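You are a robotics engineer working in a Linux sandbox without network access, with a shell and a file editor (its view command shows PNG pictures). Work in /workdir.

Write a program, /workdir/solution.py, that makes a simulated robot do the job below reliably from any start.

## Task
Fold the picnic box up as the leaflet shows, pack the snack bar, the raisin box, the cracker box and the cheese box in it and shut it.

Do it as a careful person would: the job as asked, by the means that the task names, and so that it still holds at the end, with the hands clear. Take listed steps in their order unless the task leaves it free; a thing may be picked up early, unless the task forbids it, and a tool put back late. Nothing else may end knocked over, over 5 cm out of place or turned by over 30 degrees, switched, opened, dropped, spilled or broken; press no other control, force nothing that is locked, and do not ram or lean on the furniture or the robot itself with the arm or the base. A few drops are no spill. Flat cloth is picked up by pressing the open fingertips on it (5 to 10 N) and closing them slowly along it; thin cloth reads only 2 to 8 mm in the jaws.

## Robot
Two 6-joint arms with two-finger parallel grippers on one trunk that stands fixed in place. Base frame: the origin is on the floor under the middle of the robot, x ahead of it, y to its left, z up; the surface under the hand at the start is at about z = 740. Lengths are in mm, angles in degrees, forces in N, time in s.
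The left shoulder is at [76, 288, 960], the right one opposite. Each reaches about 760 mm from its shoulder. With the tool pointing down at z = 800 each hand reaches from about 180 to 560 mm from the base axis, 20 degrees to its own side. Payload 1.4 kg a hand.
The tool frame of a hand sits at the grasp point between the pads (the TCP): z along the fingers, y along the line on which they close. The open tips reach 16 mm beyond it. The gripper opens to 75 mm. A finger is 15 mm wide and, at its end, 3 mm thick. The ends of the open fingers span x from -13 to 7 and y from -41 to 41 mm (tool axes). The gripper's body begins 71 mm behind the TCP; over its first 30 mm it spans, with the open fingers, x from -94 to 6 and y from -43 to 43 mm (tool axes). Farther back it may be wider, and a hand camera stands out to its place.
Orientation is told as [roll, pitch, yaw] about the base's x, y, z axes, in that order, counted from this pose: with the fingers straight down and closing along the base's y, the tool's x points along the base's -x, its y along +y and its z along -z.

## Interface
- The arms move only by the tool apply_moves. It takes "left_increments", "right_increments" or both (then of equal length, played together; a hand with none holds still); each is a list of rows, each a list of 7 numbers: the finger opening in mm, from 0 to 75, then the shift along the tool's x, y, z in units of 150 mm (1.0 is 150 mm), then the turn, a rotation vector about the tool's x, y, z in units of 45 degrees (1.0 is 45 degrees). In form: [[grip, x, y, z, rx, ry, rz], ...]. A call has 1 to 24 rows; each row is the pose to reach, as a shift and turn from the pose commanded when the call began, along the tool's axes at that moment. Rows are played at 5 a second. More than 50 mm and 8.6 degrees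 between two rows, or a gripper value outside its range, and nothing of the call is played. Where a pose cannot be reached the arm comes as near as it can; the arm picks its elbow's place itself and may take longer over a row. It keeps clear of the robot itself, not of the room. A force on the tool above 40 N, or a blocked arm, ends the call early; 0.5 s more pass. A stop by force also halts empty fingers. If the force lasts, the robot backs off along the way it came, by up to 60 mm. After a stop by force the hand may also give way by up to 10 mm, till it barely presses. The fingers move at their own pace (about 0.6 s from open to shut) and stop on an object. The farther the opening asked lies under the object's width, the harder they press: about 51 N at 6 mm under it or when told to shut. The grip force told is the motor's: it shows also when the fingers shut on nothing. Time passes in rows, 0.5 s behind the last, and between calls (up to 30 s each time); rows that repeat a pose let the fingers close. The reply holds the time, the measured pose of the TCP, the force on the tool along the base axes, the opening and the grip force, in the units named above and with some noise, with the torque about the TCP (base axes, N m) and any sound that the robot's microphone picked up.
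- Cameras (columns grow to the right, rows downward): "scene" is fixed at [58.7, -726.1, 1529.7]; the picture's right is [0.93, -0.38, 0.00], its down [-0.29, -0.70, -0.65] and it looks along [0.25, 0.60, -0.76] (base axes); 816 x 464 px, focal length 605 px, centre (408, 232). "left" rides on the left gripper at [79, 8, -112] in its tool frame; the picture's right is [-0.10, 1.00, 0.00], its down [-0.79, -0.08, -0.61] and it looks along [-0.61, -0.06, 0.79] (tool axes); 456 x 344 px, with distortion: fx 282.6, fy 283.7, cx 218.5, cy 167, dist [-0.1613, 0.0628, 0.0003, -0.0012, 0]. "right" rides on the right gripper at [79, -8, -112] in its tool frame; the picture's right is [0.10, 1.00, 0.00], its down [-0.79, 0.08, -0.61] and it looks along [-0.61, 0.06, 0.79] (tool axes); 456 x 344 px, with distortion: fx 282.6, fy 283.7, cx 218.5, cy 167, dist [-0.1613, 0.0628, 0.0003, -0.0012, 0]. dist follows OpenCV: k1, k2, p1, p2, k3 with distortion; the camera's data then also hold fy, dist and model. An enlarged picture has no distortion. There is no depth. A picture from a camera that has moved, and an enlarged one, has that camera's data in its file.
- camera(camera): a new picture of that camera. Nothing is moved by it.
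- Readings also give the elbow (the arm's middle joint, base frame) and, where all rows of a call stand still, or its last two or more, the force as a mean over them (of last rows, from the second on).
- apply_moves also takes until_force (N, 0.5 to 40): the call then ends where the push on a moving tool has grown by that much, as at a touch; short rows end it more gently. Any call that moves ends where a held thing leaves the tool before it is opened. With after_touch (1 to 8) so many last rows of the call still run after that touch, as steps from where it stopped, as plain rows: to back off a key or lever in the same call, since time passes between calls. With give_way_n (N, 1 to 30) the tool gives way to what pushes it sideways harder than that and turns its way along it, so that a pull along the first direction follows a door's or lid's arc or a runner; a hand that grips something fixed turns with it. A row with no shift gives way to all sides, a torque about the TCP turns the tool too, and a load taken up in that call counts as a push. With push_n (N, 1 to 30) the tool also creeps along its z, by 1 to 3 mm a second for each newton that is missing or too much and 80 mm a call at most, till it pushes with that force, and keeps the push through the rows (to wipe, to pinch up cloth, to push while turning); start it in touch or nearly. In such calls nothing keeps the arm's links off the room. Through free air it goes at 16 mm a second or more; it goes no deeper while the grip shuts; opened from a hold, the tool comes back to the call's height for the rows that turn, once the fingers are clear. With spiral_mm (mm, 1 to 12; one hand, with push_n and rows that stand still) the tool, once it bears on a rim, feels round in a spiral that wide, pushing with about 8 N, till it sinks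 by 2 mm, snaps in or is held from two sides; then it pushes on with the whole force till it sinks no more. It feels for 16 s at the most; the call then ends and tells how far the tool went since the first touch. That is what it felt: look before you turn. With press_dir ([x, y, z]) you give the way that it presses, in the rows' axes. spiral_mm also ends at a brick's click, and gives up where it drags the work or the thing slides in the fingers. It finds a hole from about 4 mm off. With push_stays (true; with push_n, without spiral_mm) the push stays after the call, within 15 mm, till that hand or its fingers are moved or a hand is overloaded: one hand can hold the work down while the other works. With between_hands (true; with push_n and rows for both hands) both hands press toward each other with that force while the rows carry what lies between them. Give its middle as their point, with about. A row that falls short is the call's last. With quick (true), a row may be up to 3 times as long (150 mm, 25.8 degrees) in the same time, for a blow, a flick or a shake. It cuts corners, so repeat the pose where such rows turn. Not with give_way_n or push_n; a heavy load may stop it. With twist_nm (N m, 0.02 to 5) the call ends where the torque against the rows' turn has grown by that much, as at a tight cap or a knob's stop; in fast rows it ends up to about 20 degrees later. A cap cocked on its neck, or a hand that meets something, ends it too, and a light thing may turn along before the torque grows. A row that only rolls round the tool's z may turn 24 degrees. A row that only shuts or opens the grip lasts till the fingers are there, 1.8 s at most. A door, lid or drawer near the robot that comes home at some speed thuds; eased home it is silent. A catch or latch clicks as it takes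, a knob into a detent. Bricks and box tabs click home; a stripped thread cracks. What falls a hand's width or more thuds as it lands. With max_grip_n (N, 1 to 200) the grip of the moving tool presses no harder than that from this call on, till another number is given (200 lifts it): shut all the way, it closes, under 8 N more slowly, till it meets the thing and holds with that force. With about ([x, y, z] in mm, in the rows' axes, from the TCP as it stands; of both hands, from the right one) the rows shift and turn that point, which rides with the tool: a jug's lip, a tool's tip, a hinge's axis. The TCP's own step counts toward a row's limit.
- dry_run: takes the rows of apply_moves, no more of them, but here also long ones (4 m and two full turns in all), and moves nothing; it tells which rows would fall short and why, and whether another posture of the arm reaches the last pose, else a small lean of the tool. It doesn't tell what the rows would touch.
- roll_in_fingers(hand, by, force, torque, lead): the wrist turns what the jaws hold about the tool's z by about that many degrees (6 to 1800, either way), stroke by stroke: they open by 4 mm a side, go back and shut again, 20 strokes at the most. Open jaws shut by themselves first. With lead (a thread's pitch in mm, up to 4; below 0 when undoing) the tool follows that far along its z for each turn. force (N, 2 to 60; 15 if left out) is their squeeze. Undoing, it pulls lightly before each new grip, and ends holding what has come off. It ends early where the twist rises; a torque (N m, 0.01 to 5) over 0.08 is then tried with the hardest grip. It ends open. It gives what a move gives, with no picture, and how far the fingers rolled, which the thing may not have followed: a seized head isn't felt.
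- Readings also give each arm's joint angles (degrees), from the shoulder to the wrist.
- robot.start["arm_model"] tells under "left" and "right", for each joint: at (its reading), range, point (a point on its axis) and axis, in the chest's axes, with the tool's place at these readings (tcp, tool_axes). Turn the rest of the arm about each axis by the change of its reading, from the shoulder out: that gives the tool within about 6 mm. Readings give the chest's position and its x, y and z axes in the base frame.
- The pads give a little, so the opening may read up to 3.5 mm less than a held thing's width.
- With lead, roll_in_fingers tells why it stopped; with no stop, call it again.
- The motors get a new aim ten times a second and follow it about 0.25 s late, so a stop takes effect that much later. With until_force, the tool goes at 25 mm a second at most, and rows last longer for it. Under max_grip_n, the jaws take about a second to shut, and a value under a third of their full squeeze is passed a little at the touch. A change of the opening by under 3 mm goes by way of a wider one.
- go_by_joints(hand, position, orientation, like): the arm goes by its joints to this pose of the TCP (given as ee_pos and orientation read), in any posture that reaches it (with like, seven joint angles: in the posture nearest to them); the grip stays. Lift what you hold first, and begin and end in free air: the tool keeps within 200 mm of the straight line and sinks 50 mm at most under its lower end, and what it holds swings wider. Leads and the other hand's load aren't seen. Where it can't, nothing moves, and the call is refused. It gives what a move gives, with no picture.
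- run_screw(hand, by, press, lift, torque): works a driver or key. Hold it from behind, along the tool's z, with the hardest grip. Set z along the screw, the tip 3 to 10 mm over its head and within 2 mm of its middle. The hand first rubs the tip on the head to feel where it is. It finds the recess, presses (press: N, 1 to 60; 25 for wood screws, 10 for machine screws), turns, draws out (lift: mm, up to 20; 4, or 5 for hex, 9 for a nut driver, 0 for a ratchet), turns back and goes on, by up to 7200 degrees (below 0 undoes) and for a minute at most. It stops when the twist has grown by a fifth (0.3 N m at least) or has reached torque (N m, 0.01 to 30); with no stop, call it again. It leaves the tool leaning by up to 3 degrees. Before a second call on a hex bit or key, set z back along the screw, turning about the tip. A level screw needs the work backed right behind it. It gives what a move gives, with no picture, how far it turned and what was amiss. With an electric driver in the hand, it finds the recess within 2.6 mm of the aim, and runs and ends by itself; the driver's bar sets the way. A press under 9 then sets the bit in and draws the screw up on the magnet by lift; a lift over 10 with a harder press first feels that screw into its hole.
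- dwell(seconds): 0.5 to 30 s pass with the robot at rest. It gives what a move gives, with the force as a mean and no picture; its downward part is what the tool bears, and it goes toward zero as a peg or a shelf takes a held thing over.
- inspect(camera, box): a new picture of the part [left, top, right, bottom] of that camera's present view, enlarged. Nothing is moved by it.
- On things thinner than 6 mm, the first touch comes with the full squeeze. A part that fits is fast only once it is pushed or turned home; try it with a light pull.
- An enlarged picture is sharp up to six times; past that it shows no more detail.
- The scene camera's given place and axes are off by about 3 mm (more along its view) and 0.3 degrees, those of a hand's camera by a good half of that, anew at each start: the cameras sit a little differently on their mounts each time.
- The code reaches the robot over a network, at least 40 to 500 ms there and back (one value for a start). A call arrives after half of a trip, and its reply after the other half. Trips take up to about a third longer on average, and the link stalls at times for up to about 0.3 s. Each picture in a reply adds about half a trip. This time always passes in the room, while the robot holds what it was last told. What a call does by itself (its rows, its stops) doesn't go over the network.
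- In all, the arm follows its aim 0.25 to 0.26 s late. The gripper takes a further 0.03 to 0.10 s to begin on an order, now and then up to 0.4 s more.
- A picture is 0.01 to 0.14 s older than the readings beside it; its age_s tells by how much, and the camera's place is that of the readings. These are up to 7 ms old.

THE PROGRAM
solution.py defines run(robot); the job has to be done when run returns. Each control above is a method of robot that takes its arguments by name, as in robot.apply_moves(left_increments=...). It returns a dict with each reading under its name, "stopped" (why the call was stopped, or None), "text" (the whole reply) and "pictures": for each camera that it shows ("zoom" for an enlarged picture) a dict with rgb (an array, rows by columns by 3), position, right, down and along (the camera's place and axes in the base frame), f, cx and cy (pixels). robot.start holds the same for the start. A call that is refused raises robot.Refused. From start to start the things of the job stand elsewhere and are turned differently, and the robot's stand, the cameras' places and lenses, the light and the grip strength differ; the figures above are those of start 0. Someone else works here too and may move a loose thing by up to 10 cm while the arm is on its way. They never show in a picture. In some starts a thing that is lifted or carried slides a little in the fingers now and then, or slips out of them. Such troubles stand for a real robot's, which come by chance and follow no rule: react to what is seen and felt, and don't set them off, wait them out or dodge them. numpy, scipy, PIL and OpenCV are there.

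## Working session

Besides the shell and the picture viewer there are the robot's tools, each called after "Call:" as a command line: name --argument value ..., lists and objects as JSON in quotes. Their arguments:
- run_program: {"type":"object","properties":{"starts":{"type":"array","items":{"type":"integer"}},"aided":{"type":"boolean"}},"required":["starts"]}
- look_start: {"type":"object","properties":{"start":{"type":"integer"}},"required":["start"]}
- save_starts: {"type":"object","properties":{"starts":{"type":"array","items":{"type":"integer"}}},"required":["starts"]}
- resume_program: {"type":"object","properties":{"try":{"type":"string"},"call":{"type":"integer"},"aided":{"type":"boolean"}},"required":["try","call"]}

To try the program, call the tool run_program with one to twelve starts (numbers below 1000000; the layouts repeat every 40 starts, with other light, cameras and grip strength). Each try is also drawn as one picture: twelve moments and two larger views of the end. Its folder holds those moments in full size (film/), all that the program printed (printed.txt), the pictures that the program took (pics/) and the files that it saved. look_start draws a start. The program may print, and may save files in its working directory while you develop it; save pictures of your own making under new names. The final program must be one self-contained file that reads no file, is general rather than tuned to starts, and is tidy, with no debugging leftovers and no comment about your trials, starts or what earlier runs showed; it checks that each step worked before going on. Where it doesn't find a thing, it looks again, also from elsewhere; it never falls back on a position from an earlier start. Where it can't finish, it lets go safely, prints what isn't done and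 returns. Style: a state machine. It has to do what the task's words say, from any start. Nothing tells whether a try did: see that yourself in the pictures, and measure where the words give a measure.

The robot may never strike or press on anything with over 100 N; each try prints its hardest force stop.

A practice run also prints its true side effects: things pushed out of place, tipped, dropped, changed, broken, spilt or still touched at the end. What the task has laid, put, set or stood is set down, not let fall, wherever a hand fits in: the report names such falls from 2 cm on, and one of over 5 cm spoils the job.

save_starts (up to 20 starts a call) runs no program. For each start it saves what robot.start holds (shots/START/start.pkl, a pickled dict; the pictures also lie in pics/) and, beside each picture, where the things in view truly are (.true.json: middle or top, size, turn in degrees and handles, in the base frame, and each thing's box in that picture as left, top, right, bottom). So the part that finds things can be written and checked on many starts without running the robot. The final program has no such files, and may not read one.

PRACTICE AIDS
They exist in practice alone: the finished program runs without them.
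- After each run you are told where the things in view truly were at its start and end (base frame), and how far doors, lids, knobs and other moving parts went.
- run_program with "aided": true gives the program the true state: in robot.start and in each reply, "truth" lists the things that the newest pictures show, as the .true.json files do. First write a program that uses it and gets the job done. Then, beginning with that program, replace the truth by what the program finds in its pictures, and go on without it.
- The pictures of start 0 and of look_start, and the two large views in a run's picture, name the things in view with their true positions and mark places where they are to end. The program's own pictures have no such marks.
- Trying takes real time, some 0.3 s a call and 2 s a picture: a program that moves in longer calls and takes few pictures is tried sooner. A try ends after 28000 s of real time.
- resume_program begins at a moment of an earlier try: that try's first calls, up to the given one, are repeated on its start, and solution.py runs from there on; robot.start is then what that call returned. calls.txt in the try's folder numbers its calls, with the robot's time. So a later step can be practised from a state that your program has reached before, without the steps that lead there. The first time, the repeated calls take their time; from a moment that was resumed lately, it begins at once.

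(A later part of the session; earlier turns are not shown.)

View /workdir/tmp/m_end.png

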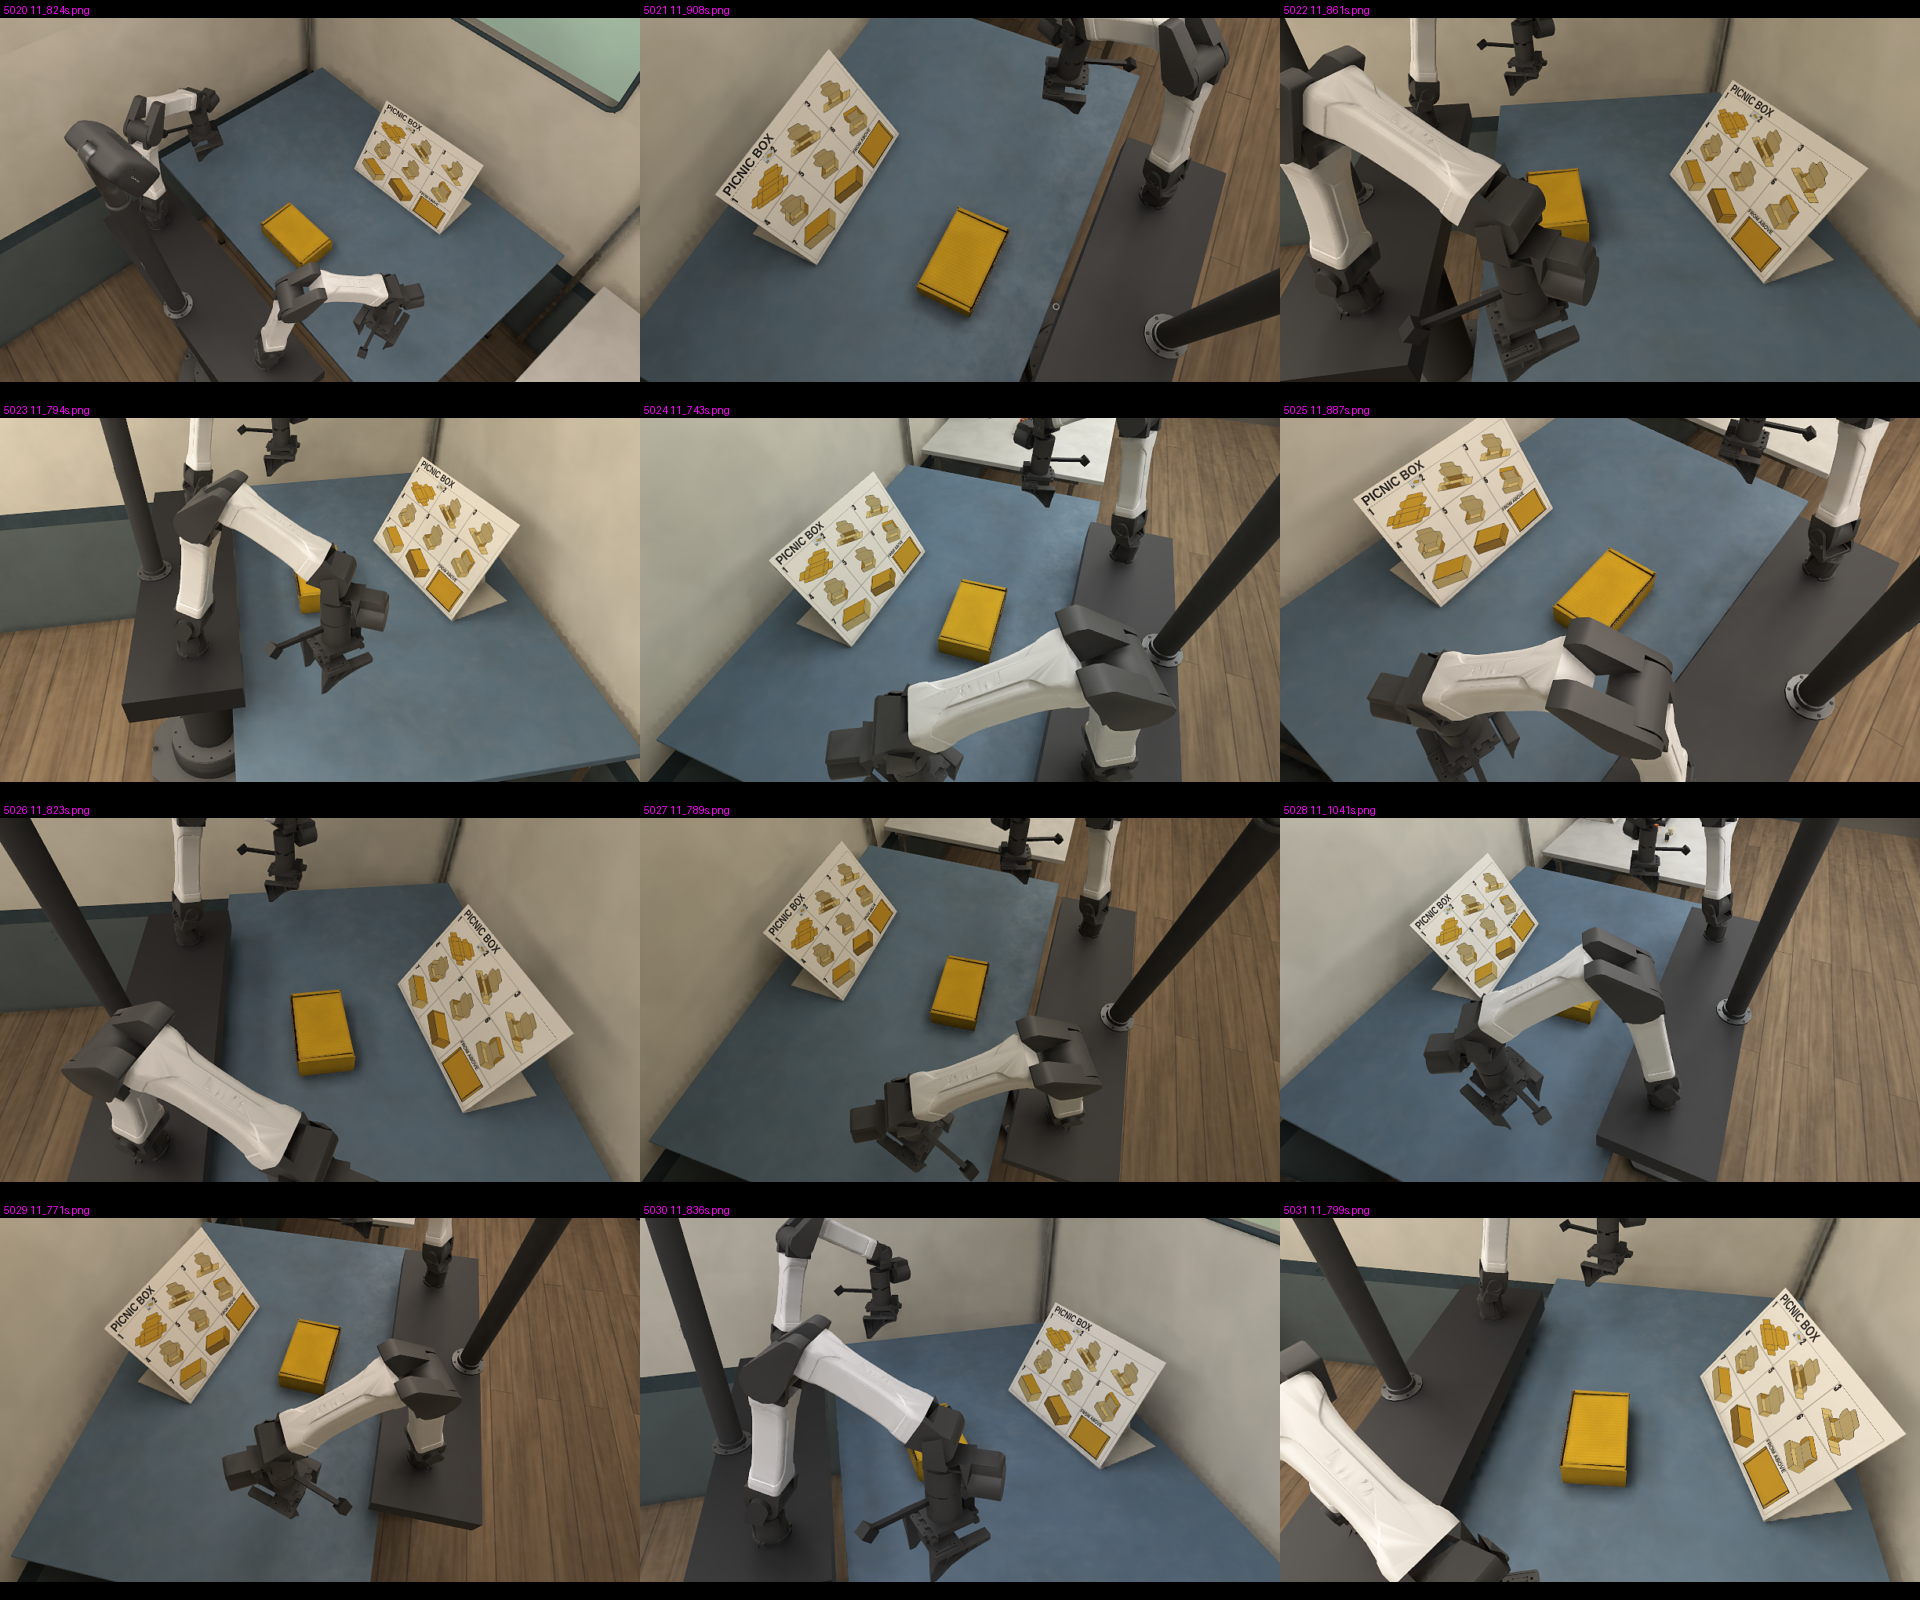

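View /workdir/tmp/m_pack_r.png

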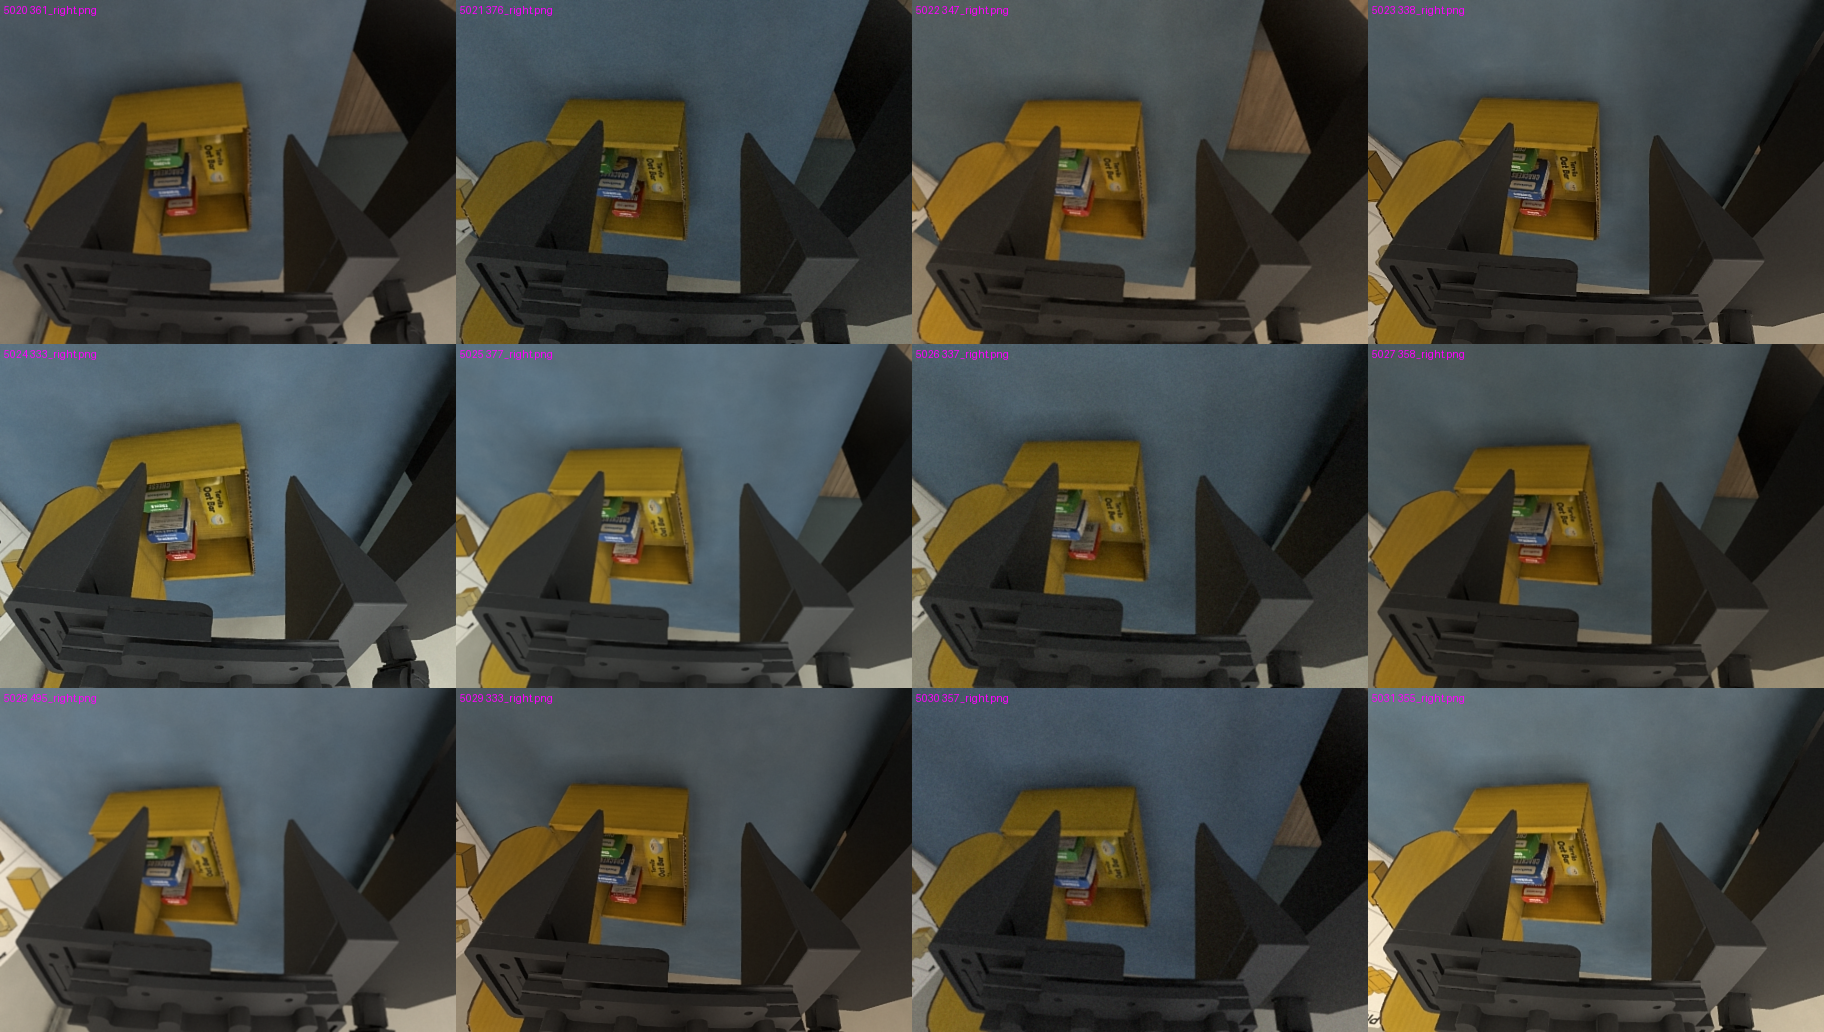

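View /workdir/tmp/m_last_r.png

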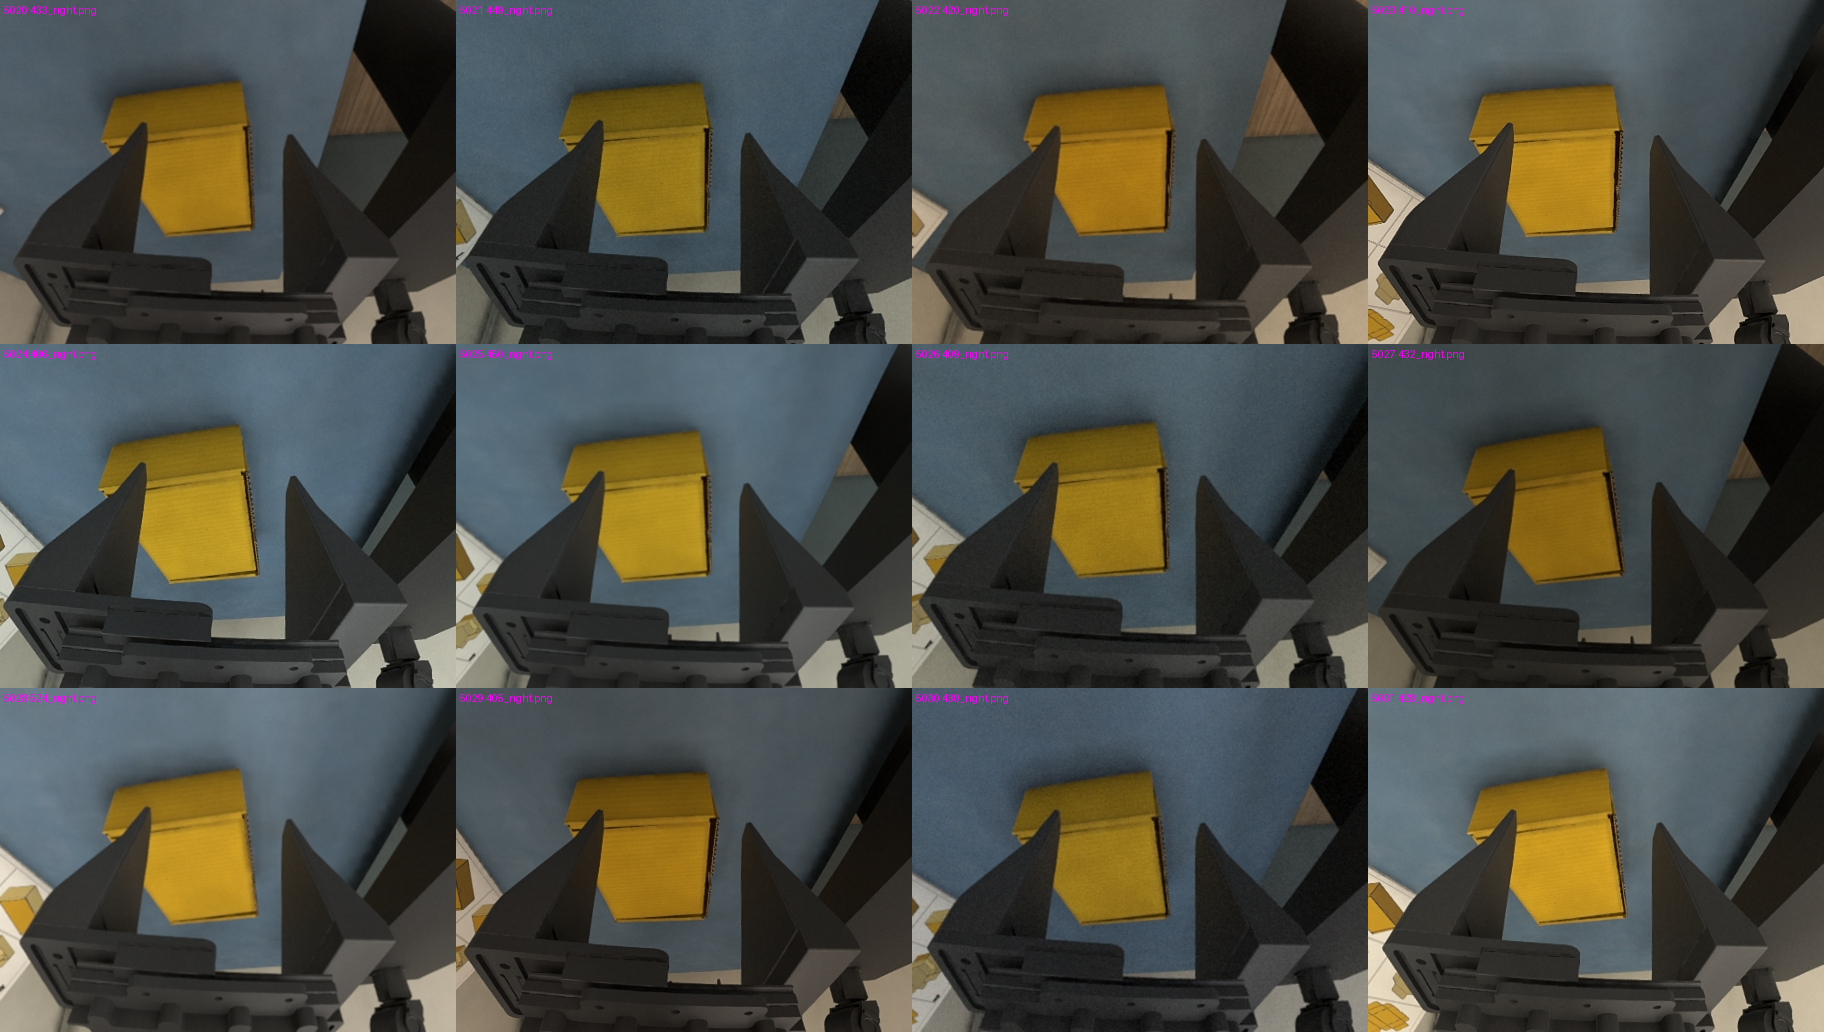

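View /workdir/tmp/m_last_l.png

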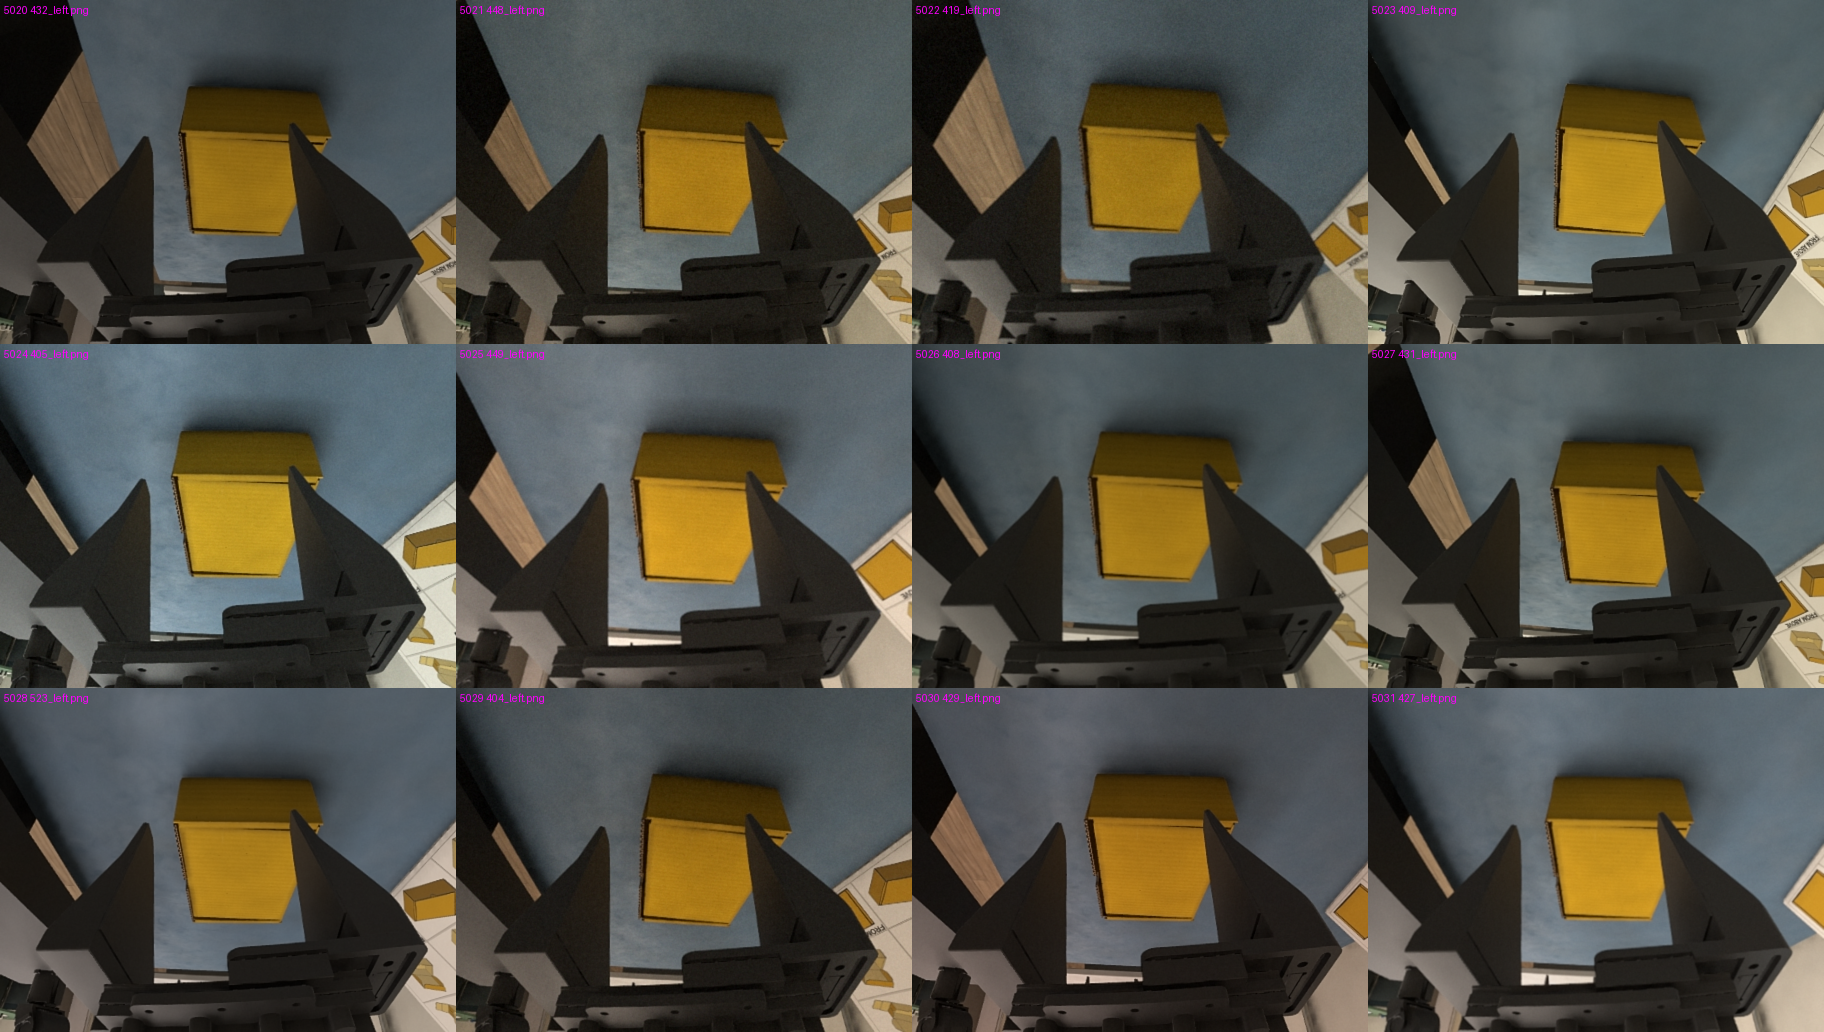

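```bash
cd /workdir; for s in $(seq 5020 5031); do echo "== $s"; cat runs/078_start$s/printed.txt; done; wc solution.py
```

```text
== 5020
The box is folded, packed and shut.
== 5021
Trying to pack the snacks: the snack bar is not well in the fingers.
The box is folded, packed and shut.
== 5022
The box is folded, packed and shut.
== 5023
The box is folded, packed and shut.
== 5024
The box is folded, packed and shut.
== 5025
Trying to move the snacks out of the way: the cracker box is not where it was.
The box is folded, packed and shut.
== 5026
The box is folded, packed and shut.
== 5027
The box is folded, packed and shut.
== 5028
Trying to pack the snacks: a move was cut short, out of reach.
Trying to pack the snacks: the cheese box is not where it was.
Trying to shut the lid: it does not stay shut.
The box is folded, packed and shut.
== 5029
The box is folded, packed and shut.
== 5030
The box is folded, packed and shut.
== 5031
The box is folded, packed and shut.
  2055  13940 107471 solution.py
```

```bash
cd /workdir; grep -n -i "short\|reach" runs/078_start5028/calls.txt | head; sed -n 1,5p runs/078_start5028/calls.txt | cut -c1-300; wc -l src/*; cat src/job.py
```

```text
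1 2.9 s apply_moves
2 3.1 s camera
3 4.3 s camera
4 8.7 s apply_moves
5 9.9 s dwell
   100 src/base.py
    98 src/dev.py
    26 src/e1.py
     9 src/exp.py
    52 src/exp0.py
    51 src/geo.py
   146 src/hand.py
   272 src/job.py
   125 src/model.py
   188 src/rig.py
   821 src/skills.py
   157 src/snack.py
   236 src/view.py
  2281 total


State = namedtuple("State", "aim folds guesses", defaults=[(), ()])
HINGE = ((0,), (45,), (85,))
ROLLED = ((0, 0, 0), (45, 0, 0), (52, 39, 68), (90, 90, 90))
SLOTS = {"snack bar": (-27, 0, 90, (8, 20)), "raisin box": (27, 52, 0, (40,)),
         "cracker box": (27, 0, 0, (40,)), "cheese box": (27, -52, 0, (40,))}
STATES = {
    "survey": State("find the blank"),
    "clear_table": State("move the snacks out of the way"),
    "back_wall": State("fold up the back wall", ("back", "left back ear", "right back ear"), HINGE),
    "front_wall": State("fold up the front wall", ("front", "left front ear", "right front ear", "back"), HINGE),
    "left_ears": State("fold in the left ears", ("left front ear", "left back ear", "front", "left wing")),
    "right_ears": State("fold in the right ears", ("right front ear", "right back ear", "front", "right wing")),
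    "right_side": State("roll over the right side wall",
                        ("right outer", "right top", "right inner", "front", "right wing"), ROLLED),
    "left_side": State("roll over the left side wall", ("left outer", "left top", "left inner", "left wing"), ROLLED),
    "pack": State("pack the snacks", ("lid",)),
    "right_wing": State("fold in the lid's right wing", ("lid", "right wing", "tuck")),
    "left_wing": State("fold in the lid's left wing", ("lid", "left wing", "tuck")),
    "reopen_lid": State("open the lid again", ("lid", "tuck"), HINGE),
    "tuck_flap": State("fold the tuck flap", ("lid", "tuck")),
    "lower_lid": State("lower the lid", ("lid", "tuck"), HINGE),
    "shut_lid": State("shut the lid", ("lid", "tuck"), HINGE),
}


class Job(Folding):
    """The state machine. Each state is a method that checks its work and returns the name of the next state.

    After a setback the hands let go, the state's folds are looked at anew, and the state goes on from what it finds."""

    PATIENCE, PATIENCE_IN_ALL = 5, 25
    setbacks = 0

    def run(self, state="survey"):
        in_all = 0
        while state != "done":
            try:
                if self.setbacks:
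                    self.recover(state)
                state = getattr(self, state)()
                self.setbacks = 0
            except (Trouble, ValueError, cv2.error, self.robot.Refused) as trouble:
                self.setbacks, in_all = self.setbacks + 1, in_all + 1
                self.note("trouble")
                print("Trying to %s: %s." % (STATES[state].aim, trouble))
                if self.setbacks > self.PATIENCE or in_all > self.PATIENCE_IN_ALL:
                    self.give_up(state)
                    return
        with suppress(Trouble):
            self.travel({hand: self.rest_pose(hand) for hand in self.hands})
        print("The box is folded, packed and shut.")

    def back_off(self):
        """Set down what is carried, let go of the card, and get both hands clear of the box."""
        if self.carried:
            self.put_back(self.worker)
        for hand in (self.worker, self.other(self.worker)):
            with suppress(Trouble):
                if self.rim and self.rim.hand is hand:
                    self.leave_rim()
                else:
                    self.set_grip(hand, min(75, self.opening(hand) + 24) if self.holds(hand) else hand.grip, max_grip_n=200)
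                    clear = drawn_back(hand.pose(), 45)
                    self.move({hand: [clear, shifted(clear, 25 * EZ)]}, 12)
        self.travel({hand: self.rest_pose(hand) for hand in self.hands})

    def recover(self, state):
        self.back_off()
        if state != "survey":
            self.locate(*STATES[state].folds, guesses=STATES[state].guesses, views=[self.look(None)])

    def give_up(self, state):
        with suppress(Trouble):
            self.back_off()
        states = list(STATES)
        print("Not done: %s." % "; ".join(STATES[name].aim for name in states[states.index(state):] if name != "reopen_lid"))

    def survey(self):
        self.box = None
        self.travel({hand: self.rest_pose(hand, 75.0) for hand in self.hands})
        scene = self.look(None)
        self.box = fit_box([scene], search_box([scene], Box(360, 0, 0), 200, 42))[0]
        self.learn_errors(4 if self.setbacks < 2 else 3)
        return "clear_table"

    def clear_table(self):
        """Move the next snack to the side of the table."""
        self.find_snacks()
        for snack in sorted(self.snacks.values(), key=lambda snack: snack.x):
            if np.abs(snack.balls()[:, 1]).min() < 425 and not snack.parked:
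                self.park(snack)
                return "clear_table"
        self.locate()
        return "back_wall"

    def back_wall(self):
        if self.box.folds["back"] > 76:
            return "front_wall"
        self.worker = hand = self.hands[int(self.box.yaw < 0)]
        helper, s, flat = self.other(hand), hand.side, self.box.folds["back"] < FLAT
        if flat:
            places = ((0, 140, 0), (45, 140, 0), (-30, 140, 10), (100, 135, 0), (-40, 120, 25), (170, 110, 0))
            self.slide((np.clip(self.box.x + 15, 300, 345), -40 * s, 18 * s), places, 18)
            self.pry(hand, 1, (0, 30, 60, 20, 0))
        self.pinch_ear(hand, 1)
        if flat:
            self.twist(hand, 1, ((40, 46, 0), (62, 30, 0)), push=3)
            self.let_go(helper)
        self.travel({helper: self.rest_pose(helper)})
        self.twist(hand, 1, ((84, 5, 13, 362, -47 * s, 17 * s), (96, -6, 13, 370, -50 * s, 16 * s),
                             (120, -25, 0, 395, -62 * s, 20 * s), (135, -32, 0, 410, -70 * s, 22 * s), (148, -38, 0)))
        self.thumb_back_wall(hand, helper)
        self.twist(hand, 1, ((110, -17, 2, 428, -25 * s, 22 * s), (90, -14, 6, 440, 0, 22 * s)))
        self.leave_ear(hand)
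        self.box.folds[helper.name + " back ear"] = -15
        self.locate(*STATES["back_wall"].folds)
        require(self.box.folds["back"] > 76, "it does not stay up")
        return "front_wall"

    def front_wall(self):
        if self.box.folds["front"] > 62:
            return "left_ears"
        self.worker = hand = self.hands[int(self.box.yaw > 0)]
        helper = self.other(hand)
        if self.box.folds["front"] < FLAT:
            self.slide((435, 0, -20 * hand.side), ((0, 140, 0), (-25, 140, 0), (-25, 140, 12), (-40, 140, 20)), 26)
        self.pry(hand, -1, (12, 60, 0, 30, 14))
        self.pinch_ear(hand, -1)
        self.twist(hand, -1, ((40, 36, 0), (90, -4, 0), (115, -17, 0), (130, -22, 0)), push=3)
        self.wait(4)
        self.twist(hand, -1, ((76, -6, 0),))
        self.let_go(helper)
        self.travel({helper: self.rest_pose(helper)})
        self.twist(hand, -1, ((76, -6, 3, *WORKPLACE),))
        self.leave_ear(hand)
        self.locate(*STATES["front_wall"].folds)
        require(self.box.folds["front"] > 62, "it does not stay up")
        return "left_ears"

    def fold_ears(self, hand):
        self.centre()
        self.worker, ears = hand, {end: wall_and_ear(hand, end)[1] for end in (-1, 1)}
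        out = [end for end, ear in ears.items() if self.box.folds[ear] < EAR_IN or self.setbacks]
        for end in out:
            for stroke in EAR_STROKES[end]:
                self.sweep_ear(hand, end, *stroke)
        if out:
            self.glance(hand, *ears.values())
            require(all(self.box.folds[ear] == EAR_IN for ear in ears.values()), "an ear does not stay in")

    def left_ears(self):
        self.fold_ears(self.hands[0])
        return "right_ears"

    def right_ears(self):
        self.fold_ears(self.hands[1])
        return "right_side"

    def fold_side(self, hand):
        self.centre()
        self.worker, outer, middle = hand, hand.name + " outer", 104.7 * hand.side
        if self.box.folds[outer] < 20:
            self.fold_ears(hand)
            self.scoop_side(hand)
        if self.box.folds[outer] < ROLLED_IN:
            if self.box.folds[self.other(hand).name + " outer"] < ROLLED_IN:
                self.nudge_back_wall(hand)
            self.glance(hand, outer)
            require(self.box.folds[outer] >= 20, "it does not come off the table")
            self.roll_wall(hand)
            middle = self.seat_tabs(hand)
        self.box.folds.update({hand.name + name: 90 for name in (" outer", " top", " inner", " front ear", " back ear")}, back=86)
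        self.press_top(hand, middle)
        self.follow_rim()
        self.rim = self.rim._replace(rest=88)
        self.leave_rim()
        self.locate(outer, "back")
        require(self.box.folds[outer] >= ROLLED_IN, "it springs open")
        self.box.folds[outer] = 90

    def right_side(self):
        self.fold_side(self.hands[1])
        return "left_side"

    def left_side(self):
        self.fold_side(self.hands[0])
        return "pack"

    def pack(self):
        """Set the next snack in the box: the bar along the front wall, the cartons in a row behind it."""
        self.centre(32 if any(snack.packed for snack in self.snacks.values()) else 18)
        self.find_snacks()
        for name, (u, v, turn, leans) in SLOTS.items():
            snack = self.snacks[name]
            if snack in self.loose():
                self.stow(snack, u, v * (0.82 if snack.size[1] > 40 else 1), turn, leans)
                return "pack"
        self.locate("back", "lid")
        return "right_wing"

    def close_wing(self, hand):
        self.centre()
        self.worker, wing = hand, hand.name + " wing"
        if self.box.folds[wing] < WING_IN or not self.setbacks:
            self.fold_wing(hand)
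            self.locate(wing, "lid")
            require(self.box.folds[wing] >= WING_IN, "it does not stay in")

    def right_wing(self):
        self.close_wing(self.hands[1])
        return "left_wing"

    def left_wing(self):
        self.close_wing(self.hands[0])
        return "tuck_flap"

    def reopen_lid(self):
        """Open a lid that has come down without its flap going in, and fold that flap anew."""
        helper, hand = self.hands
        self.worker = hand
        self.lift_lid(hand)
        self.glance(hand, "lid", "tuck")
        require(self.box.folds["lid"] < 22, "it does not stay open")
        self.crease_tuck(hand, {})
        self.let_go(helper)
        self.locate("lid", "tuck")
        return "tuck_flap"

    def tuck_flap(self):
        self.centre()
        helper, hand = self.hands
        self.worker = hand
        if self.box.folds["tuck"] < TUCK_IN:
            self.crease_tuck(hand, {helper: self.rest_pose(helper)})
            self.locate("tuck", "lid")
            require(self.box.folds["tuck"] >= TUCK_IN, "it does not stay folded")
        return "lower_lid"

    def lower_lid(self):
        (helper, hand), depth = self.hands, 62
        self.worker = hand
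        for _ in range(3):
            if self.box.folds["lid"] < LOWERED:
                self.travel({helper: self.rest_pose(helper)})
                self.crease_lid(hand, depth)
                self.locate("lid", "tuck")
                depth = min(80, depth + 36 - self.box.folds["lid"])
        require(self.box.folds["lid"] >= LOWERED, "it springs back")
        return "shut_lid"

    def shut_lid(self):
        stop, hand = self.hands
        self.worker, lid = hand, self.box.folds["lid"]
        if lid >= SHUT:
            return "done"
        if lid >= 66:
            self.travel({hand: shifted(self.press_pose(hand, lid, -3, 60, 0), 15 * EZ)})
            self.press_lid(hand)
        elif self.setbacks and not (LOWERED <= lid < 46 and self.box.folds["tuck"] >= TUCK_IN and self.box.is_at(WORKPLACE, 45)):
            return "reopen_lid"
        else:
            self.back_up(hand, stop)
            self.tuck_in(hand, stop)
        self.locate("lid", "tuck")
        require(self.box.folds["lid"] >= SHUT, "it does not stay shut")
        return "done"


def run(robot):
    Job(robot).run()
```

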